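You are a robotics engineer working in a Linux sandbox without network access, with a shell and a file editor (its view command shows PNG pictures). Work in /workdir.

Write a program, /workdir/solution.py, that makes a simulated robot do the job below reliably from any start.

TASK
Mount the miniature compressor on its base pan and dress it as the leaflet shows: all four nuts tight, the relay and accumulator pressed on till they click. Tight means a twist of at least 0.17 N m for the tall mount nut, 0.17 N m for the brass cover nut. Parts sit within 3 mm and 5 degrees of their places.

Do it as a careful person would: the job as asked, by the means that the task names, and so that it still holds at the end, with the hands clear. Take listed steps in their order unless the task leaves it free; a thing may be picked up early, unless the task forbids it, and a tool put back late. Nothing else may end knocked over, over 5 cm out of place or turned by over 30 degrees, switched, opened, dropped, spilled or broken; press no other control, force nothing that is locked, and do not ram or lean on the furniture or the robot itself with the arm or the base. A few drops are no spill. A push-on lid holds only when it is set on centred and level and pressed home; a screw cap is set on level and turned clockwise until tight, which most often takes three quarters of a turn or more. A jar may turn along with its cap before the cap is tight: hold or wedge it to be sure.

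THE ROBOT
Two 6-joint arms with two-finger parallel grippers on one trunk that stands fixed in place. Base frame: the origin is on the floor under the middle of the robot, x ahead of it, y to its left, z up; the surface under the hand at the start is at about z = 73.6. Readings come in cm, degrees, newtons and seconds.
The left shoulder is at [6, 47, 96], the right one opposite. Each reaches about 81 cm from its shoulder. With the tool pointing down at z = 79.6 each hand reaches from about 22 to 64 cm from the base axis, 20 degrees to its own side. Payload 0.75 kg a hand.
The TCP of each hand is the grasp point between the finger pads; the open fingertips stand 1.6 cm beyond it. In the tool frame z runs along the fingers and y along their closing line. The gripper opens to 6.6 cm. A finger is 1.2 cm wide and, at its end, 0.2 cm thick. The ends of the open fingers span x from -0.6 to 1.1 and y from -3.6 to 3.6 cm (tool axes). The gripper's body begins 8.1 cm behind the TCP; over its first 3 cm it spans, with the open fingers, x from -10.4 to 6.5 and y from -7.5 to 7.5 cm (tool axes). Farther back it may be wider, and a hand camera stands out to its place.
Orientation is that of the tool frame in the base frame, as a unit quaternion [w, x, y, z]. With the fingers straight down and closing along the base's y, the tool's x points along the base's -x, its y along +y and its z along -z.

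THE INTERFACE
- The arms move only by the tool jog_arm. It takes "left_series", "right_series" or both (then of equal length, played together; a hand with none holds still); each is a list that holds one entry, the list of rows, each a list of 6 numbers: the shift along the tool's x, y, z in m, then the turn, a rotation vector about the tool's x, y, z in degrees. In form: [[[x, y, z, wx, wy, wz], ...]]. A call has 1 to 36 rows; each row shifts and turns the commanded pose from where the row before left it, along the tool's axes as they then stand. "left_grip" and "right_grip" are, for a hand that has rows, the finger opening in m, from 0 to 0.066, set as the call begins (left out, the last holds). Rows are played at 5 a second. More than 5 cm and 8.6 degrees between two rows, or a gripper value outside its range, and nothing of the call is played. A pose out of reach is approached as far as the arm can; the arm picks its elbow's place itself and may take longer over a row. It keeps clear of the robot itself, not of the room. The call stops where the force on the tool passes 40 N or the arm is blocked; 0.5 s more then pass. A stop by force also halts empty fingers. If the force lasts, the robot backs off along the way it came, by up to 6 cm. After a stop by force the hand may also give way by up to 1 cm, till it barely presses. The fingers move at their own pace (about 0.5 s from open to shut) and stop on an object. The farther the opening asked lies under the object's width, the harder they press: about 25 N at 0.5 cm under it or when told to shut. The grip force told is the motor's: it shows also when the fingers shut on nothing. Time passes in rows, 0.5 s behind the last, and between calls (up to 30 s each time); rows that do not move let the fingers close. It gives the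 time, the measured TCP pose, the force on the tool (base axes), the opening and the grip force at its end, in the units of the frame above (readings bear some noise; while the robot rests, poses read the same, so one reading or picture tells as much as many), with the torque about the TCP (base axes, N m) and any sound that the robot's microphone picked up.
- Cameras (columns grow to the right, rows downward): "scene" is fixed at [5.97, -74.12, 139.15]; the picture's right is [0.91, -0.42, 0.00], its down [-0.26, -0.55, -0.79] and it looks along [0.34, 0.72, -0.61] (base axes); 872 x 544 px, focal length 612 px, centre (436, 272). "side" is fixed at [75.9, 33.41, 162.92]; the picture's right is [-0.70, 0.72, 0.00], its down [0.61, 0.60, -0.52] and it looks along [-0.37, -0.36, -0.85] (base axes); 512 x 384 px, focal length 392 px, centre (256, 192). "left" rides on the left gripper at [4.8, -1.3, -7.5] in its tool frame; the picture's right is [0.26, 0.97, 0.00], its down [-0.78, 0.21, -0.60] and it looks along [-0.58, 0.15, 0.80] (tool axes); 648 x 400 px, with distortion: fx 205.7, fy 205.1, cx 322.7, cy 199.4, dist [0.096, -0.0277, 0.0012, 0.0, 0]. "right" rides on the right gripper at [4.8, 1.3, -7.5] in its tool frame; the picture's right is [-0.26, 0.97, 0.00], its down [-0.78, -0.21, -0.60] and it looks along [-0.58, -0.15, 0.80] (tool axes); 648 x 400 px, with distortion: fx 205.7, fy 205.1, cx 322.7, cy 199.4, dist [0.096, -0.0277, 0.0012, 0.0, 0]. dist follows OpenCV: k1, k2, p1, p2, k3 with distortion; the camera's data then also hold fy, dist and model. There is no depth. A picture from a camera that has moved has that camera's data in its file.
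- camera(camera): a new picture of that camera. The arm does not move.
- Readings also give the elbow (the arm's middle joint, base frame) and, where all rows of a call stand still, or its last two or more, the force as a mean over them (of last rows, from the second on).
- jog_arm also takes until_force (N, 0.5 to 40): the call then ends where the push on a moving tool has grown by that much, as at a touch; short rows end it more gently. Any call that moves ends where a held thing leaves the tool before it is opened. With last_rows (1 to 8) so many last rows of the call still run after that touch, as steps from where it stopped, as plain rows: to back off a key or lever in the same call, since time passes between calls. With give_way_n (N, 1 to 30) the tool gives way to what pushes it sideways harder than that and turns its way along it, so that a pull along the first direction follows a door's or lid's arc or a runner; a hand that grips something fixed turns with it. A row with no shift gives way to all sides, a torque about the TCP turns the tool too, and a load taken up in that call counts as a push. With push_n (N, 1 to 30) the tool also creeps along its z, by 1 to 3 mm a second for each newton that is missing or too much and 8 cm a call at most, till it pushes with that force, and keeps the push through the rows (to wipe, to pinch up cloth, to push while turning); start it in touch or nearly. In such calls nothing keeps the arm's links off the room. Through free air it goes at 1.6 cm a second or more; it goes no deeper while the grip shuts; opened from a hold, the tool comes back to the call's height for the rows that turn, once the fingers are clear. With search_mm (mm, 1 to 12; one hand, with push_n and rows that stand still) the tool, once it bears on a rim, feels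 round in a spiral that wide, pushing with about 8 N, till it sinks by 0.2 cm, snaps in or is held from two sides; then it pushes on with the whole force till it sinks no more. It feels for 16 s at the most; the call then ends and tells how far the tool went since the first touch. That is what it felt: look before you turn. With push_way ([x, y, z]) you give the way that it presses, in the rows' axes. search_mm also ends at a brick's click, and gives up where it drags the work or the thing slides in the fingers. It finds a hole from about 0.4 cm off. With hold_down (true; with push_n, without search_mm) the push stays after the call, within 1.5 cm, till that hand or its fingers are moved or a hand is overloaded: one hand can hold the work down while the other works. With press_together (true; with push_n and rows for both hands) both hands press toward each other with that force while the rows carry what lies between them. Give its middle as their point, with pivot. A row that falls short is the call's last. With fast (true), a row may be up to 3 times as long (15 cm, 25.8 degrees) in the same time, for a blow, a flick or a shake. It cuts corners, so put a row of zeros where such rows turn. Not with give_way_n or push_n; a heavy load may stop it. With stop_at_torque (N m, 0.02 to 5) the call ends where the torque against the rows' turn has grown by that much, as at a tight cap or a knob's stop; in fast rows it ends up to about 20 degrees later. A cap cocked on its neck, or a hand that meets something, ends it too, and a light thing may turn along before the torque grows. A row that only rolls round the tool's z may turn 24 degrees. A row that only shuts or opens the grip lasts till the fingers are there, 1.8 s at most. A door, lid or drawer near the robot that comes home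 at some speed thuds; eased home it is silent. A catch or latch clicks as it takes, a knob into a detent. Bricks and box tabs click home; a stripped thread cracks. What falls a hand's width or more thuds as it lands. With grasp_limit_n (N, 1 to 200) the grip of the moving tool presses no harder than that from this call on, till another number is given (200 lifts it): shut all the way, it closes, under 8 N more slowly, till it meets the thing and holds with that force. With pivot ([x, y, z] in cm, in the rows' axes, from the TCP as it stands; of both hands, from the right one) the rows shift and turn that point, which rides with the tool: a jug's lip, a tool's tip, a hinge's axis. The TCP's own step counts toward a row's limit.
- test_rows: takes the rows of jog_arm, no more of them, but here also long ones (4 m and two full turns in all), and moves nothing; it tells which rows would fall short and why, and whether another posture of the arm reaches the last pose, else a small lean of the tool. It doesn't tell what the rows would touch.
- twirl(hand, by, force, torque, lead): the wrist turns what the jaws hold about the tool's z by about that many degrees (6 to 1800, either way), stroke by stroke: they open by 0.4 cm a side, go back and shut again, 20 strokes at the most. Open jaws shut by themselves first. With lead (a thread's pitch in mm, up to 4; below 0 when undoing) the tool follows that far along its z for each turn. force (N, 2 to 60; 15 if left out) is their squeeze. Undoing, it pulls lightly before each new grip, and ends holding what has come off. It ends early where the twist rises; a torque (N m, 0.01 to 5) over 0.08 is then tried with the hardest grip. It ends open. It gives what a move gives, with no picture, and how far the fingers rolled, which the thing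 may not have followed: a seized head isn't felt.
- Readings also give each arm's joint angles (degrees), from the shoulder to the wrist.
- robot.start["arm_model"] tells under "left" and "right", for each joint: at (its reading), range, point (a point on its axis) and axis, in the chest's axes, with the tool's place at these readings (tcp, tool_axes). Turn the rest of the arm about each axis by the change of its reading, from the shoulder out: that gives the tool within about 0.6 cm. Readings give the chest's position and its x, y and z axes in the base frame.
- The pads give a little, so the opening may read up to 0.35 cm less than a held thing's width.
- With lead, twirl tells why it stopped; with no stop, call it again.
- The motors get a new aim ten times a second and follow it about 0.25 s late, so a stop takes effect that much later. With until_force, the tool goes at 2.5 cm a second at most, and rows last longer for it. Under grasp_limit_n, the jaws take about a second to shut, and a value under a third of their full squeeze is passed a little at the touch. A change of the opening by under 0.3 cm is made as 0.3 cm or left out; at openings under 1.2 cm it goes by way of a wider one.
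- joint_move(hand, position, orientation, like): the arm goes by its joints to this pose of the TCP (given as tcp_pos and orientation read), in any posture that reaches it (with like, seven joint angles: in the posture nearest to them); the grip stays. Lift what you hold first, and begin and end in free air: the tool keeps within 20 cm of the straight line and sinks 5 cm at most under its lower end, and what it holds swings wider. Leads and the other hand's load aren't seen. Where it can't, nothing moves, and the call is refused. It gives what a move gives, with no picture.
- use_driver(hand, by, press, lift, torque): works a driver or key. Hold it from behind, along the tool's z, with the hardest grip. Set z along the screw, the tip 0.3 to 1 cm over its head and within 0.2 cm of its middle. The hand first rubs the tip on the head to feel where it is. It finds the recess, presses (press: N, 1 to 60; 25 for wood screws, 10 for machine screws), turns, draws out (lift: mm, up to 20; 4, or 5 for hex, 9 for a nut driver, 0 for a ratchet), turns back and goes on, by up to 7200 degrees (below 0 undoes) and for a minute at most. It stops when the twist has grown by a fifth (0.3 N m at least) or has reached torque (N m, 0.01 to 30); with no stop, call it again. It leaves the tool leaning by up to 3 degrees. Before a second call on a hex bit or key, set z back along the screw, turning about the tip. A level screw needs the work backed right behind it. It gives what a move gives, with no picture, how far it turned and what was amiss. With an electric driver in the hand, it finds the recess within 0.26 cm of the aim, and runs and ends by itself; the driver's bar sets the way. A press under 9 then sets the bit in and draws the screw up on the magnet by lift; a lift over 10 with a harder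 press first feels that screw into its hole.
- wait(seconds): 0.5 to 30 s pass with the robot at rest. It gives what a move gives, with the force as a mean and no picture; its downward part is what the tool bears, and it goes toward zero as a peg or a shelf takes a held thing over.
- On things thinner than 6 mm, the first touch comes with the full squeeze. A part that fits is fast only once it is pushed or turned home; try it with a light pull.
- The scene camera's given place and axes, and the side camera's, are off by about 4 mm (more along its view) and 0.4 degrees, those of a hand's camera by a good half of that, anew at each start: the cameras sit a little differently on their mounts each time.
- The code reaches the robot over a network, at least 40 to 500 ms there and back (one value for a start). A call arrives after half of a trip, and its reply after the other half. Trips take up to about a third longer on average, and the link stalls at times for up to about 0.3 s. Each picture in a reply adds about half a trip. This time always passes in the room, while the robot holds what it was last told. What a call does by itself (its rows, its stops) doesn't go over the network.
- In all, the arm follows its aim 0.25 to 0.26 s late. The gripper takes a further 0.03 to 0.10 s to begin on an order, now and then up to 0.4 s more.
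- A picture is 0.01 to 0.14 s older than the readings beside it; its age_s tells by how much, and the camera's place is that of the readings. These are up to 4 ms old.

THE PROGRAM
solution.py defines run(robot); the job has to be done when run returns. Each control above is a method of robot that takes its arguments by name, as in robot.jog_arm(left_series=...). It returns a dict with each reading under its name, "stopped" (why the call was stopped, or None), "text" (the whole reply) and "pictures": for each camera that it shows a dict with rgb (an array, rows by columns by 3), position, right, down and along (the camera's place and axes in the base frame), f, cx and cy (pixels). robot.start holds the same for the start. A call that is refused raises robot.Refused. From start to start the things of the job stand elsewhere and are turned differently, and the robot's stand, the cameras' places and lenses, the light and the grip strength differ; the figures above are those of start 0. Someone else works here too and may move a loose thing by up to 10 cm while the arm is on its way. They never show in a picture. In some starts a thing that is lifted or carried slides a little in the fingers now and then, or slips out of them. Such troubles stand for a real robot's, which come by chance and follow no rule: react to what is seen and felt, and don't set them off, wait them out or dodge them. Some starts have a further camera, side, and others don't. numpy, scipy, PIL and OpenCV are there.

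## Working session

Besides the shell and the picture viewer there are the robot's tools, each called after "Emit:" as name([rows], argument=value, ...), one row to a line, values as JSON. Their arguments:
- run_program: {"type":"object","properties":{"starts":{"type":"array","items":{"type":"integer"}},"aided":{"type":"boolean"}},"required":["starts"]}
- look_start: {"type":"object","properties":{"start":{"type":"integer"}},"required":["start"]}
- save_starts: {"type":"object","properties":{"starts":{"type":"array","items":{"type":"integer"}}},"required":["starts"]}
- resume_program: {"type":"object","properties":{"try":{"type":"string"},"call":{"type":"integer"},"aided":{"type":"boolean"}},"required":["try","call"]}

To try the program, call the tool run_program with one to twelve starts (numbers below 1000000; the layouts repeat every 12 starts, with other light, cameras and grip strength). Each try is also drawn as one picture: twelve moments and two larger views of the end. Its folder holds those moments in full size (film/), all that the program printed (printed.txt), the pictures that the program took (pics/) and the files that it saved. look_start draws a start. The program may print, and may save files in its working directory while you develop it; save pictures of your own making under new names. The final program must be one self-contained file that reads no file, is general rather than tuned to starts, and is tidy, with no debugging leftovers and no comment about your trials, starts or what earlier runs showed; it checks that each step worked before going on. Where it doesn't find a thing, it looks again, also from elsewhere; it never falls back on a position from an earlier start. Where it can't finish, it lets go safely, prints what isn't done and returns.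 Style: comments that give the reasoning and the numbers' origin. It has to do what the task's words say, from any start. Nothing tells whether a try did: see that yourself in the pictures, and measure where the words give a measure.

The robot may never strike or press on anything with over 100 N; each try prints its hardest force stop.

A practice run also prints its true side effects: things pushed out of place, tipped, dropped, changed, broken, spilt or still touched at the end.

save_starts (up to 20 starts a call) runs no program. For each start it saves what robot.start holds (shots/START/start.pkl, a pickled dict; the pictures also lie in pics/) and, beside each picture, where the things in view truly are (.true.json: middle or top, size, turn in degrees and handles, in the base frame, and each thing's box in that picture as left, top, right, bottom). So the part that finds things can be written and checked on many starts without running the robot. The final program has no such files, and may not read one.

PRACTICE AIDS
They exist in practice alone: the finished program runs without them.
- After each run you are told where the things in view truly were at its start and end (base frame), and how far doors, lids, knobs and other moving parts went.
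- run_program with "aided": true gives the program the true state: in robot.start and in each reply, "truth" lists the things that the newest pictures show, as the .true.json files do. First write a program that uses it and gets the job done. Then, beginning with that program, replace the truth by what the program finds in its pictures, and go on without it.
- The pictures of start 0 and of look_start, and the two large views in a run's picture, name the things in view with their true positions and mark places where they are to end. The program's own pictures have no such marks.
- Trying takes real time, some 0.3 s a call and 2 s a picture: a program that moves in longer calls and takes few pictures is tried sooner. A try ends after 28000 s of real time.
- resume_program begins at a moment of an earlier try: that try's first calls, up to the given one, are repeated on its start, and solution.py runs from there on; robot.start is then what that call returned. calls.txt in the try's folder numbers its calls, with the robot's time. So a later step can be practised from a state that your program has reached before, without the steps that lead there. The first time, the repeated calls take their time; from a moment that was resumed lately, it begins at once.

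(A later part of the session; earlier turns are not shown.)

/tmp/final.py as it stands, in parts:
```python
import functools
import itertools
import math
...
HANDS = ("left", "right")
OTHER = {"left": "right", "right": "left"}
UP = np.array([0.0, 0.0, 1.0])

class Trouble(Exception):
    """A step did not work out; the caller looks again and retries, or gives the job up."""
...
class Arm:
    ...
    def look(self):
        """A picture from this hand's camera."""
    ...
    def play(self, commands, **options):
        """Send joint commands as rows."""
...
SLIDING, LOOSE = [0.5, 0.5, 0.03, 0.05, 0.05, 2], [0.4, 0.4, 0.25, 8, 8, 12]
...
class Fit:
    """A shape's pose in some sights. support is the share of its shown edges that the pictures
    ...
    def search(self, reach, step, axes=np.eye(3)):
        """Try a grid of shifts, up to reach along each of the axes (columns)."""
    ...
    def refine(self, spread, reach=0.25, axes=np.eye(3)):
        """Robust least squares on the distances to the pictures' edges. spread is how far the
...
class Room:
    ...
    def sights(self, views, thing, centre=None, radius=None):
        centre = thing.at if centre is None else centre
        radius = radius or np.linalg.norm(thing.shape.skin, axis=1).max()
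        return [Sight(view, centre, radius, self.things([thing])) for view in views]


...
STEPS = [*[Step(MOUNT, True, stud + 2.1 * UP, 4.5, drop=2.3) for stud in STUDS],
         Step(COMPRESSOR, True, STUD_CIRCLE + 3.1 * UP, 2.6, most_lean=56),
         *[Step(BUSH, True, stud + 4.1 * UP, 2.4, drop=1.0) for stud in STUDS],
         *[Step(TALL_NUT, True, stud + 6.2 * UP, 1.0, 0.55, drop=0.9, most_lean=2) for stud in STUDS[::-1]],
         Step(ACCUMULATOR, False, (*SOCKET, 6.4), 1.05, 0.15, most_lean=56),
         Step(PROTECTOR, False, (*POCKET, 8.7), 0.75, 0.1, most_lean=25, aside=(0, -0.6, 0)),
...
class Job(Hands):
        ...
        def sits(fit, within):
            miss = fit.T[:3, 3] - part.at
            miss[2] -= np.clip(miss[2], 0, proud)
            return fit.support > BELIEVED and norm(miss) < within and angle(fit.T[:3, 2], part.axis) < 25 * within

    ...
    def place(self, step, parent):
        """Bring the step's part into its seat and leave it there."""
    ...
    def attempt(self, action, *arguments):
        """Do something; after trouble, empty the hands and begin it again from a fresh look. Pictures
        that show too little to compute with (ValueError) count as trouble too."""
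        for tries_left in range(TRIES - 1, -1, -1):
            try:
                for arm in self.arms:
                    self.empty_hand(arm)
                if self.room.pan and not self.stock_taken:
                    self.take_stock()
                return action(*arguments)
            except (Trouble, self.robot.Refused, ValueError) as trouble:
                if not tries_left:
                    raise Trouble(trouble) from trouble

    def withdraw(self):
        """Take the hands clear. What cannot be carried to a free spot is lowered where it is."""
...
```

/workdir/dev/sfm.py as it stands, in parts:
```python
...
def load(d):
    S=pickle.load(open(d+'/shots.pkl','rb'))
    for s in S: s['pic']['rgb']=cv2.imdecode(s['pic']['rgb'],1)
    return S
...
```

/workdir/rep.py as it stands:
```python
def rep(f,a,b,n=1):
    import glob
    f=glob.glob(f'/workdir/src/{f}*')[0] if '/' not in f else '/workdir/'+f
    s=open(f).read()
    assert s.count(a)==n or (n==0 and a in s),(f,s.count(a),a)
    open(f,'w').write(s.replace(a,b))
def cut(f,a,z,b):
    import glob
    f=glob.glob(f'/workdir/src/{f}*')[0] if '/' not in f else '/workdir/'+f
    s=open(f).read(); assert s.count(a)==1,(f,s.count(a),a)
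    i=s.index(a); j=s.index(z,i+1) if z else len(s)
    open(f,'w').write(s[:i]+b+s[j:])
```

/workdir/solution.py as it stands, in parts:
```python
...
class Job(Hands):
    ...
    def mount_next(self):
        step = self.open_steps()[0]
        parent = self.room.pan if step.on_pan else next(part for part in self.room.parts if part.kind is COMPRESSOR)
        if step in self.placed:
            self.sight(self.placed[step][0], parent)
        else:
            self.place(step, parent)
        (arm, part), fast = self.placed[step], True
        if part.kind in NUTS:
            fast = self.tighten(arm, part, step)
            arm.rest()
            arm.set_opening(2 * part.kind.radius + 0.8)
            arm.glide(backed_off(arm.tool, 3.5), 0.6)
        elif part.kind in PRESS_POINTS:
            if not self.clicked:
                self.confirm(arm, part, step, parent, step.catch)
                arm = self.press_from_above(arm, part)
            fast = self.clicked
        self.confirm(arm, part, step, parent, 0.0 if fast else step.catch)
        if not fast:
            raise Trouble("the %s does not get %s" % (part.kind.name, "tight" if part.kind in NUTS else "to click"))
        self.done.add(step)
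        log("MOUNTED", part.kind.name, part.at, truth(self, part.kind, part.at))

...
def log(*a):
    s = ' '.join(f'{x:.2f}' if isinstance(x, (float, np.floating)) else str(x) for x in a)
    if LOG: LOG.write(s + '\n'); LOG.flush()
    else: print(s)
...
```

```bash
cd /workdir && cat src/55_fitting.py src/65_finding.py
```

```text
# ---------------------------------------------------------------------------------------------
# Fitting edge models to pictures.
# ---------------------------------------------------------------------------------------------

# How far off a fit may begin: for a thing that lies flat on the board, and for any other.
SLIDING, LOOSE = [0.5, 0.5, 0.03, 0.05, 0.05, 2], [0.4, 0.4, 0.25, 8, 8, 12]
# From near, a wrong pose seldom gets more support than the first figure, a right one less than the second.
BELIEVED, REFUTED = 0.33, 0.22


def hidden(points, eye, solids, margin):
    """Which points lie behind one of the solids, grown by margin, as seen from eye."""
    faces, firsts = stacked(solids)
    outside = points @ faces[:, :3].T + (faces[:, 3] - margin)
    rate = faces[:, :3] @ eye + (faces[:, 3] - margin) - outside
    crossing = -outside / np.where(rate == 0, 1e-9, rate)
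    enter = np.maximum.reduceat(np.where(rate < 0, crossing, 0), firsts, axis=1)
    leave = np.minimum.reduceat(np.where(rate >= 0, crossing, 1), firsts, axis=1)
    return (np.maximum(enter, 0) < np.minimum(leave, 1)).any(1)


class Sight:
    """A view of one place in the room, with the solids that may stand in the way."""

    def __init__(self, view, centre, radius, others):
        self.view = view
        self.screens = [finger.at(view.tool) for finger in gripper(view.opening)[:2]]
        for other in others:
            start, end = apply(inverse(other.T), [centre, view.eye])
            way = end - start
            for solid in other.shape.solids:
                share = min(1.0, max(0.0, (solid.middle - start) @ way / (way @ way)))
                if norm(start + share * way - solid.middle) < solid.radius + radius * (1 - share):
                    self.screens.append(solid.at(other.T))

    def shows(self, points):
        uv = self.view.project(points)
        shown = ((uv > 4) & (uv < np.array(self.view.rgb.shape[1::-1]) - 5)).all(1)
        shown[shown] = ~hidden(points[shown], self.view.eye, self.screens, 0.06)
        return shown


class Outline:
    """The edges of a shape at pose T that show in a sight."""

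    def __init__(self, sight, shape, T):
        self.view = sight.view
        eye = apply(inverse(T), self.view.eye)
        points, ways = shape.edges(eye)
        shown = sight.shows(apply(T, points))
        shown[shown] = ~hidden(points[shown], eye, shape.solids, -0.01)
        self.own_points, self.own_ways, self.count = points[shown], ways[shown], int(shown.sum())
        self.move(T)

    def move(self, T):
        self.points = apply(T, self.own_points)
        rays = self.points - self.view.eye
        self.normals = unit(np.cross(self.own_ways @ T[:3, :3].T, rays))
        projected = self.view.project(self.points[:, None] + 0.01 * np.eye(4, 3))
        self.uv = projected[:, 3]
        self.uv_slopes = (projected[:, :3] - projected[:, 3:]) / 0.01
        # A pixel's size at each point, and that much of a step across the edge, in the picture.
        self.pixel = np.linalg.norm(rays, axis=1) / self.view.focal[0]
        self.across = np.einsum("ni,nij->nj", self.normals * self.pixel[:, None], self.uv_slopes)

    def contrast(self, shifts, tolerance):
        """For each shift of the shape, how much more edge runs along its outline than across it."""
        across = (self.across * np.maximum(0.8, tolerance / self.pixel)[:, None])[:, None].astype(np.float32)
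        along = across[..., ::-1] * np.float32([1, -1])
        uv = (self.uv[:, None] + shifts @ self.uv_slopes).astype(np.float32)
        step, slant = (cv2.transform((self.view.colours(uv + way) - self.view.colours(uv - way)) ** 2, np.ones((1, 3)))
                       for way in (across, along))
        return self.weights @ (step / (step + 6 * slant + 12 * np.sqrt(step) + 100) - 0.2)

    @property
    def weights(self):
        """Points that fall on the same pixels share their say."""
        return 1 / np.exp(-spatial.distance.cdist(self.uv, self.uv, "sqeuclidean") / 4).sum(1)

    def nearest_edges(self, reach):
        """For each point, how far along its normal the likeliest edge of the picture lies (cm),
        and how clear it is and true in direction (0 to 1)."""
        near = np.clip(reach / self.pixel, 1.2, 12)[:, None]
        offsets = np.arange(-int(3 * near.max()) - 4, int(3 * near.max()) + 5) / 2
        uv = self.uv[:, None] + offsets[:, None] * self.across[:, None]
        along = self.across[:, None, ::-1] * [0.9, -0.9]
        one, two = self.view.colours(uv - along), self.view.colours(uv + along)
        slope = np.linalg.norm(ndimage.gaussian_filter1d(one + two, 1.3, axis=1, order=1, mode="nearest"), axis=2)
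        slant = np.linalg.norm(cv2.blur(one - two, (3, 1)), axis=2)[:, 1:-1] / 1.8
        before, here, after = slope[:, :-2], slope[:, 1:-1], slope[:, 2:]
        clearness = ((here >= before) & (here > after)) * here ** 2 / (here ** 2 + 6 * slant ** 2 + 3 * here + 12)
        best = np.arange(self.count), (clearness * np.exp(-0.5 * (offsets[1:-1] / near) ** 2)).argmax(1)
        peak = (after - before)[best] / np.maximum(2 * (2 * here - before - after)[best], 1e-6)
        return (offsets[best[1] + 1] + np.clip(peak, -1, 1) / 2) * self.pixel, clearness[best]


class Fit:
    """A shape's pose in some sights. support is the share of its shown edges that the pictures
    have, gain how many edge points that is above what a wrong pose collects."""

    def __init__(self, shape, T, sights):
        self.shape, self.T, self.sights = shape, T, sights
        self.support, self.gain, self.count = 0.0, -math.inf, 0

    def outlines(self):
        outlines = [Outline(sight, self.shape, self.T) for sight in self.sights]
        return [outline for outline in outlines if outline.count >= 5]

    def search(self, reach, step, axes=np.eye(3)):
        """Try a grid of shifts, up to reach along each of the axes (columns)."""
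        counts = [round(r / step) for r in reach]
        shifts = np.array(slab(*[range(-n, n + 1) for n in counts])) * step @ axes.T
        gains = sum((outline.contrast(shifts, 0.7 * step) for outline in self.outlines()), np.zeros(len(shifts)))
        best = (gains - 1e-3 * np.linalg.norm(shifts, axis=1)).argmax()
        self.T, self.gain = shifted(self.T, shifts[best]), gains[best]
        return self

    def refine(self, spread, reach=0.25, axes=np.eye(3)):
        """Robust least squares on the distances to the pictures' edges. spread is how far the
        pose may be off beforehand: three shifts along and three turns about the axes."""
        scale = np.kron(np.eye(2), axes) * np.concatenate([spread[:3], np.radians(spread[3:])])
        moved = np.zeros(6)
        for number in range(6):
            if number in (0, 3):
                outlines = self.outlines()
                if not outlines:
                    self.support, self.gain, self.count = 0.0, -math.inf, 0
                    return self
            near = reach * 0.6 ** number
            rows = []
            for outline in outlines:
                outline.move(self.T)
                # The camera's place is known to about 0.3 mm, however many points a view has.
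                noise = np.hypot(0.5 * outline.pixel, 0.015 * math.sqrt(outline.count))
                rows.append(np.column_stack([outline.normals, np.cross(outline.points - self.T[:3, 3], outline.normals),
                                             *outline.nearest_edges(near), outline.pixel, noise]))
            rows = np.vstack(rows)
            J, (gap, clearness, pixel, noise) = rows[:, :6] @ scale, rows[:, 6:].T
            change = np.zeros(6)
            for _ in range(4):
                agreement = clearness / (1 + ((gap - J @ change) / np.maximum(0.7 * near, 0.02 + 0.6 * pixel)) ** 2)
                weighted = J.T * (agreement / noise ** 2)
                change = np.linalg.solve(weighted @ J + np.eye(6), weighted @ gap - moved)
            moved += change
            step = scale @ change
            self.T = pose(rot(np.degrees(step[3:])) @ self.T[:3, :3], self.T[:3, 3] + step[:3])
        weights = np.concatenate([outline.weights for outline in outlines])
        self.support, self.gain, self.count = np.average(agreement, weights=weights), weights @ (agreement - 0.25), len(weights)
        return self


# ---------------------------------------------------------------------------------------------
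# Finding the kit in calibrated views.
# ---------------------------------------------------------------------------------------------

def plane_grid(T, half_x, half_y, step):
    """Points in the xy plane of T, as an array with x along its rows and y along its columns."""
    x, y = np.meshgrid(np.arange(-half_x, half_x + step / 2, step), np.arange(-half_y, half_y + step / 2, step))
    return apply(T, np.dstack([x, y, 0 * x]))


def seen_colours(view, points):
    """The colours that a view has at a grid of points; NaN where it does not show them."""
    uv = view.project(points).astype(np.float32)
    shown = cv2.remap(view.free_mask(), uv, None, cv2.INTER_NEAREST)
    return np.where(shown[..., None], view.colours(uv), np.float32("nan"))


def middle_layer(layers):
    """The median over the layers that are not NaN."""
    layers = np.sort(layers, axis=0)
    return np.take_along_axis(layers, (~np.isnan(layers)).sum(0, keepdims=True) // 2, axis=0)[0]


def find_rectangles(views, T, half_area, half, yaws):
    """Poses, in the xy plane of T, of the six rectangles that stand out most in the same way on all
    their sides. The median of all views laid on that plane is a picture from straight above."""
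    step = 0.4
    points = plane_grid(T, *half_area, step)
    picture = np.log(middle_layer([seen_colours(view, points) for view in views]) + 10)
    picture -= 0.7 * picture.mean(2, keepdims=True)    # shadows change brightness more than hue
    size, sides = picture.shape[1::-1], np.round(np.divide(half, step)).astype(int)
    found = []
    for yaw in yaws:
        turn = cv2.getRotationMatrix2D((size[0] / 2, size[1] / 2), yaw, 1)
        turned = cv2.warpAffine(picture, turn, size, borderValue=[math.nan] * 3)
        steps = []
        for axis, along in ((1, 0), (0, 1)):
            slope = cv2.GaussianBlur(np.nan_to_num(np.gradient(turned, axis=axis)), (0, 0), 1)
            slope /= np.linalg.norm(slope, axis=2, keepdims=True) + 0.03
            slope = ndimage.uniform_filter1d(slope, 2 * sides[axis], axis=along, mode="constant")
            steps += [side * np.roll(slope, side * sides[along], axis) for side in (-1, 1)]
        agreeing = (np.array(steps) * unit(sum(steps))).sum(3)
        score = agreeing.mean(0) + agreeing.min(0)
        for row, column in np.argwhere((score == ndimage.maximum_filter(score, 15)) & (score > 0.6 * score.max())):
            middle = cv2.invertAffineTransform(turn) @ [column, row, 1] * step - half_area
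            found.append((score[row, column], T @ pose(rot_z(yaw), [*middle, 0])))
    best = []
    for _, T in sorted(found, key=lambda option: -option[0]):
        if len(best) < 6 and all(norm((T - other)[:3, 3]) > 2.5 or angle(T[:3, 0], other[:3, 0]) > 7 for other in best):
            best.append(T)
    return best


def best_thing(fits, name):
    fit = max(fits, key=lambda fit: fit.support)
    log(name, fit.T[:3, 3], heading(fit.T[:3, 0]), fit.support)
    if fit.support < BELIEVED:
        raise Trouble("the %s was not found" % name)
    return Thing(fit.shape, fit.T)


def find_board(views, spots):
    """The kit board. Most spots at table height lie on the kit, about 1.3 cm above the board."""
    heights = spots[(spots[:, 2] > 55) & (spots[:, 2] < 90), 2]
    height = heights[(np.abs(heights - heights[:, None]) < 1.5).sum(0).argmax()] - 1.3
    sights, spread = [Sight(view, None, None, []) for view in views], [1, 1, 1, 0.3, 0.3, 2]
    rectangles = find_rectangles(views, pose(None, [52, 0, height]), (44, 66), BOARD_HALF, np.arange(-36, 37, 1.5))
    return best_thing((Fit(BOARD, shifted(T, rise * UP), sights).search((1.2, 1.2, 0), 0.3).refine(spread, 0.5).refine(spread, 0.25)
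                       for T in rectangles for rise in (-1.2, -0.3, 0.6)), "kit board")


def find_pan(room, views):
    """The base pan, by the nearly square patch of bright floor that its coil leaves free."""
    sights = [Sight(view, None, None, []) for view in views]
    rectangles = find_rectangles(views, room.board.T @ pose(None, PAN_RIM * UP), (28, 40), (9.2, 10), range(-90, 90, 3))
    return best_thing((Fit(PAN, T @ pose(rot_z(yaw)) @ pose(None, [0, 1.5, -PAN_RIM]), sights).search((1.2, 1.2, 0), 0.3)
                       .refine(SLIDING, 0.4).refine(SLIDING, 0.2) for T in rectangles for yaw in (0, 90, 180, 270)), "base pan")


def find_blobs(room, views):
    """(place, tint) of whatever differs from its surroundings on all sides, on and round the
    board, the clearest first. A tint is brightness, redness and blueness against the board's."""
    step, layers = 0.3, []
    points = plane_grid(room.board.T, *(BOARD_HALF + 15), step)[:, 30:]    # the table ends 5 cm before the board
    bare = np.abs(room.ground(points) - points[..., 2]) < 0.1
    points[..., 2] = ndimage.gaussian_filter(room.ground(points), 3) + 1.1
    for view in views:
        layer = np.log(seen_colours(view, points) + 8)
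        sample = layer[bare & ~np.isnan(layer[..., 0])]
        if len(sample) > 1500:
            layers.append(layer - np.percentile(sample, 60, axis=0).astype(np.float32))
    red, green, blue = cv2.split(cv2.GaussianBlur(np.nan_to_num(middle_layer(layers)), (0, 0), 0.7))
    tints = np.dstack([(red + green + blue) / 3, red - green, blue - green])
    middles = cv2.medianBlur(tints, 5)
    found = []
    for radii in (range(3, 8), range(6, 14)):
        contrast = np.min([np.max([np.linalg.norm((np.roll(tints, np.round(r * way[:2]).astype(int), (0, 1)) - middles)
                                                  * np.float32([1, 2.5, 2.5]), axis=2) for r in radii], axis=0)
                           for way in ring(1, 0, 12)], axis=0)
        contrast = cv2.GaussianBlur(contrast, (0, 0), radii[0] / 2)
        peaks = np.argwhere((contrast == ndimage.maximum_filter(contrast, 7)) & (contrast > 0.04))
        found += [(contrast[i, j], points[i, j], middles[i, j]) for i, j in peaks]
    blobs = []
    for _, place, tint in sorted(found, key=lambda blob: -blob[0]):
        if all(norm(place - other) > 1.2 for other, _ in blobs):
            blobs.append((place, tint))
    return blobs


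# For each kind, the most distinct first: its usual tint, and how far that strays with the light.
TINTS = {COMPRESSOR: ((-1.3, 0.03, 0.04), (1.1, 0.35, 0.2)),
         BUSH: ((-0.7, 0.71, -0.09), (0.6, 0.3, 0.2)),
         RELAY: ((-0.5, -0.35, 0.57), (0.6, 0.3, 0.25)),
         ACCUMULATOR: ((-1.2, 0.02, 0.08), (0.8, 0.2, 0.16)),
         MOUNT: ((-1.3, 0.02, 0.08), (0.8, 0.2, 0.16)),
         COVER: ((-0.6, -0.05, 0.09), (0.9, 0.1, 0.14)),
         BRASS_NUT: ((-0.35, 0.08, -0.5), (0.8, 0.2, 0.4)),
         TALL_NUT: ((-0.4, -0.05, 0.03), (0.8, 0.1, 0.16)),
         PROTECTOR: ((-0.1, -0.01, 0.0), (0.6, 0.08, 0.12))}
# These are alike in size and tint, so that from afar one may be taken for another.
PALE_KINDS = (BRASS_NUT, TALL_NUT, PROTECTOR)


def rests(room, kind, place, reach, yaw_step):
    """The ways in which a part may rest near a place: on an end, on its side, or tipped over the
    board's edge."""
    board, poses, flips = room.board.T, [], (0,) if kind.rubber else (0, 180)
    around = room.ground(place + ring(reach + 0.3, 0))
    levels = [around.mean()] if np.ptp(around) < 0.4 else [around.min(), around.max()]
    if kind is BUSH and place[2] > around.max() + 2.5:
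        levels.append(place[2] + kind.foot[2])
    for level in levels:
        under = pose(board[:3, :3], [*place[:2], level])
        poses += [under @ pose(rot_x(flip), -kind.foot) for flip in flips]
        poses += [under @ pose(rot_z(yaw) @ rot_y(90), kind.radius * UP) for yaw in range(0, 360, yaw_step)]
    own = apply(inverse(board), place)
    for axis in np.flatnonzero(np.abs(np.abs(own[:2]) - BOARD_HALF - kind.radius / 2) < kind.radius / 2 + reach):
        tilt = math.asin(BOARD_THICKNESS / (1.45 * kind.radius))
        R = board[:3, :3] @ rot(np.cross(UP, np.eye(3)[axis]) * math.copysign(math.degrees(tilt), own[axis]))
        rise = kind.radius * math.sin(tilt) - kind.foot[2] * math.cos(tilt) - BOARD_THICKNESS - own[2]
        poses += [pose(R @ rot_x(flip), place + rise * UP) for flip in flips]
    return poses


def fit_part(room, kind, place, reach, sights):
    """The best fit of a part, however it rests, within reach of a place."""
    def refined(fits):
        fits = sorted(fits, key=lambda fit: -fit.gain)[:4]
        return max((fit.refine(LOOSE, 0.2) for fit in fits), key=lambda fit: fit.gain)

    best = refined(Fit(kind.shape, T, sights).search((reach, reach, 0), max(0.18, reach / 6))
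                   for T in rests(room, kind, place, reach, 24))
    if not kind.rubber:
        best = refined(Fit(kind.shape, best.T @ pose(rot_x(flip)), sights).search((0.1, 0.1, 0.6), 0.1, best.T[:3, :3])
                       for flip in (0, 180))
    return best.refine(LOOSE, 0.15)


def tell_ends_apart(fit):
    """The protector's ends hardly differ in outline, but its metal base is 15 % bluer than its body.
    Standing, it is upright unless that shows at its top."""
    def blueness(z):
        points, colours = apply(fit.T, ring(PROTECTOR.radius, z, 24)), []
        for sight in fit.sights:
            facing = (unit(points - points.mean(0)) * unit(sight.view.eye - points)).sum(1) > 0.4
            colours += list(sight.view.colours(sight.view.project(points)[None])[0, facing & sight.shows(points)])
        return np.median([math.log((blue + 8) / (red + 8)) for red, _, blue in colours]) if len(colours) > 4 else math.nan

    if fit.T[2, 2] < -0.5:
        fit.T = fit.T @ pose(rot_x(180))
    if blueness(0.8) - blueness(0) > 0.07:
        fit.T = fit.T @ pose(rot_x(180))


def fit_compressor(core):
    """How the compressor is turned: the feet tell it but for thirds of a turn, the socket which."""
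    fit = max((Fit(COMPRESSOR.shape, core.T @ pose(rot_z(yaw)), core.sights[:5]).search((0, 0, 0), 0.4)
               for yaw in range(0, 360, 5)), key=lambda fit: fit.gain)
    return max((Fit(COMPRESSOR.shape, fit.T @ pose(rot_z(yaw)), core.sights).refine([0.3, 0.3, 0.3, 2, 2, 4], 0.3)
                for yaw in (0, 120, 240)), key=lambda fit: fit.gain)


def nearest_sights(room, kind, place, views, part=None):
    """The nearest views that would show a part at a place."""
    sights = room.sights(sorted(views, key=lambda view: norm(view.eye - place))[:13], part, place, 2 * kind.radius + 2)
    return [sight for sight in sights if sight.shows(place + ring(kind.radius, 0.5, 6)).sum() >= 4][:6]


def recognise(room, kind, place, views):
    """The best fit of a kind of part near a blob. A quick search comes first and rules most
    blobs out."""
    sights = nearest_sights(room, kind, place, views)
    reach, shape = 1.3 * kind.radius, CORE if kind is COMPRESSOR else kind.shape
    poses = [T for T in rests(room, kind, place, reach, 72) if T[2, 2] > (0.8 if kind.radius > 2 else -0.5)]
    fit = max((Fit(shape, T, sights[:3]).search((reach, reach, 0), max(0.28, reach / 8)) for T in poses),
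              key=lambda fit: fit.gain)
    fit = Fit(shape, fit.T, sights).refine(LOOSE, 0.35)
    if fit.support < REFUTED:
        return fit
    return fit_compressor(fit) if kind is COMPRESSOR else fit_part(room, kind, fit.T[:3, 3], 0.7, sights)


def find_parts(room, views, trusted=math.inf, doubted=()):
    """Whatever may be a part that the room lacks, the likeliest first. Fits with more than the trusted
    gain are added to the room as they come, which saves searching on. The doubted parts, which these
    views merely fail to show where they last were, rank as faint fits."""
    blobs, fits = find_blobs(room, views), []
    # A bush that is moved off its stud may stay on the compressor's foot, too high to make a blob.
    blobs += [(apply(part.T, 0.6 * foot + UP), np.array(TINTS[BUSH][0]))
              for part in room.parts if part.kind is COMPRESSOR and part.parent for foot in FEET]
    for kinds in [[kind] for kind in TINTS if kind not in PALE_KINDS] + [PALE_KINDS]:
        for kind, (place, tint) in itertools.product(kinds, blobs):
            if room.lacks(kind) and (np.abs(tint - TINTS[kind][0]) < TINTS[kind][1]).all() and not room.taken(place, 0.2):
                fit = recognise(room, kind, place, views)
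                part = Thing(kind.shape, fit.T, kind)
                if len(fit.sights) >= 2 and fit.support > 0.15:
                    fits.append((fit.gain / math.sqrt(fit.count), fit.gain, part))
                if len(fit.sights) >= 4 and fit.support > 0.5 and fit.gain > trusted:
                    room.admit(part)
        for _, gain, part in sorted(fits, key=lambda option: -option[0]):
            if gain > trusted:
                room.admit(part)
    return [part for *_, part in sorted(fits + [(1.0, part) for part in doubted], key=lambda option: -option[0])]


def find_clutter(room, spots):
    """Points on what stands round the board: clusters of spots, and the whole sheet of the
    leaflet, taken as the plane that holds the most spots behind the board."""
    own = apply(inverse(room.board.T), spots)
    own = own[(own[:, 2] > 0.5) & (np.abs(own) < [70, 80, 45]).all(1) & (np.abs(own[:, :2]) > BOARD_HALF + [5, 8]).any(1)
              & (own[:, 0] > -BOARD_HALF[0])]
    points = [own[spatial.cKDTree(own).query(own, 3)[0][:, 2] < 3]]
    behind, sheet = own[(own[:, 0] > BOARD_HALF[0]) & (np.abs(own[:, 1]) < BOARD_HALF[1])], []
    for a, b, c in np.random.default_rng(0).choice(behind, (200, 3)) if len(behind) else []:
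        normal = unit(np.cross(b - a, c - a))
        near = behind[np.abs((behind - a) @ normal) < 0.5]
        if abs(normal[0]) > 0.5 and len(near) > len(sheet):
            sheet = near
    if len(sheet) >= 12:
        normal = np.linalg.svd(sheet - sheet.mean(0), full_matrices=False)[2][2]
        level = unit(np.cross(UP, normal))
        frame = pose(np.column_stack([level, np.cross(normal, level), normal]), sheet.mean(0))
        low, high = np.percentile(apply(inverse(frame), sheet), [1, 99], axis=0)
        # The print ends up to 4 cm short of the sheet's edges.
        points.append(plane_grid(frame @ pose(None, (low + high) / 2), *((high - low)[:2] / 2 + 4), 1.5).reshape(-1, 3))
        log("leaflet", len(sheet), len(behind), len(points[0]), normal, points[1].min(0), points[1].max(0))
    return apply(room.board.T, np.vstack(points))
```

```bash
cd /workdir && cat > /tmp/e.py <<'EOF'
from rep import *
rep('10','import functools\n','''"""Mount the miniature compressor on its base pan and dress it, in the order of the leaflet.

The fingertips lie some millimetres and up to 6 degrees from where they are read, while the seats
leave about 1 mm of play. So the program
1. surveys the table with both hand cameras, and calibrates the arms from these pictures;
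2. finds the board, the pan and the parts by fitting edge models to the same pictures;
3. clears a way for the pan and draws it to where an upright hand can turn all four nuts;
4. for each part looks at it and at its seat from near, takes it (by way of the board if it has to
   change hands or be turned over), seats it, presses it till it clicks or turns it till it is
   tight, and looks whether it sits.
A step that fails is begun again from a fresh look.
"""

import functools
''')
rep('10','OTHER = {"left": "right", "right": "left"}\n','')
rep('65','kind.radius > 2 else -0.5)]\n    fit = max((Fit(shape, T, sights[:3]).search((reach, reach, 0), max(0.28, reach / 8)) for T in poses),\n              key=lambda fit: fit.gain)\n    fit = Fit(shape, fit.T, sights).refine(LOOSE, 0.35)\n','kind.radius > 2 else -0.5)]\n    fit = max((Fit(shape, T, sights[:3]).search((reach, reach, 0), max(0.28, reach / 8)) for T in poses),\n              key=lambda fit: fit.gain)\n    fit = Fit(shape, fit.T, sights).refine(LOOSE, 0.35)\n')
rep('80','''        log("MOUNTED"''','''        print("Step %d of %d: the %s is in place." % (STEPS.index(step) + 1, len(STEPS), part.kind.name))
        log("MOUNTED"''')
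rep('80','''                    raise Trouble(trouble) from trouble
''','''                    raise Trouble(trouble) from trouble
                print("Trying again, as %s." % trouble)
''')
EOF
PYTHONPATH=. python3 /tmp/e.py; ./final.py src solution.py && python3 -c "import solution" && rm -rf src_041 && cp -r src src_041 && cp solution.py final_041.py; python3 - <<'EOF'
import pickle,glob
print({tuple(round(x) for x in pickle.load(open(f,'rb'))['chest position']) for f in glob.glob('/workdir/shots/*/start.pkl')})
EOF
tail -50 solution.py
```

```text
unassign height = arm.lower(tool, PAD, 0.05 if arm.held.kind.rubber else -0.3)
undefined set()
unused ['_', 'run']
unused attrs set()
look 302 self.clicked |= bool(re.search("heard.*(snap|click)", reply["text"]))
look 969 """For each shift of the shape, how much more edge runs along its outline than across it."""
look 1275 picture = np.log(middle_layer([seen_colours(view, points) for view in views]) + 10)
look 1333 layer = np.log(seen_colours(view, points) + 8)
look 1412 return np.median([math.log((blue + 8) / (red + 8)) for red, _, blue in colours]) if len(colours) > 4 else math.nan
lines 2534 longest 135
{(0, 0, 96)}
                arm = self.press_from_above(arm, part)
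            fast = self.clicked
        self.confirm(arm, part, step, parent, 0.0 if fast else step.catch)
        if not fast:
            raise Trouble("the %s does not get %s" % (part.kind.name, "tight" if part.kind in NUTS else "to click"))
        self.done.add(step)
        print("Step %d of %d: the %s is in place." % (STEPS.index(step) + 1, len(STEPS), part.kind.name))

    def attempt(self, action, *arguments):
        """Do something; after trouble, empty the hands and begin it again from a fresh look. Pictures
        that show too little to compute with (ValueError) count as trouble too."""
        for tries_left in range(TRIES - 1, -1, -1):
            try:
                for arm in self.arms:
                    self.empty_hand(arm)
                if self.room.pan and not self.stock_taken:
                    self.take_stock()
                return action(*arguments)
            except (Trouble, self.robot.Refused, ValueError) as trouble:
                if not tries_left:
                    raise Trouble(trouble) from trouble
                print("Trying again, as %s." % trouble)

    def withdraw(self):
        """Take the hands clear. What cannot be carried to a free spot is lowered where it is."""
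        try:
            for arm in self.arms:
                if self.room.pan:
                    self.attempt(self.park, arm)
        except Trouble:
            for arm in self.arms:
                if arm.held:
                    arm.lower(arm.tool, PAD, -30)
                    self.let_go(arm)


def run(robot):
    job = Job(robot)
    try:
        job.attempt(job.complete_kit, job.attempt(job.explore))
        job.attempt(job.bring_pan_near)
        # A step comes up again if its part leaves the seat, so there is room for some more.
        for _ in range(len(STEPS) + 6):
            if job.open_steps():
                job.attempt(job.mount_next)
    except Trouble as trouble:
        print("Stopped, as %s." % trouble)
    job.withdraw()
    lacking = ", ".join(step.kind.name for step in job.open_steps())
    print("Not mounted: %s." % lacking if lacking else "The compressor is mounted and dressed.")
```

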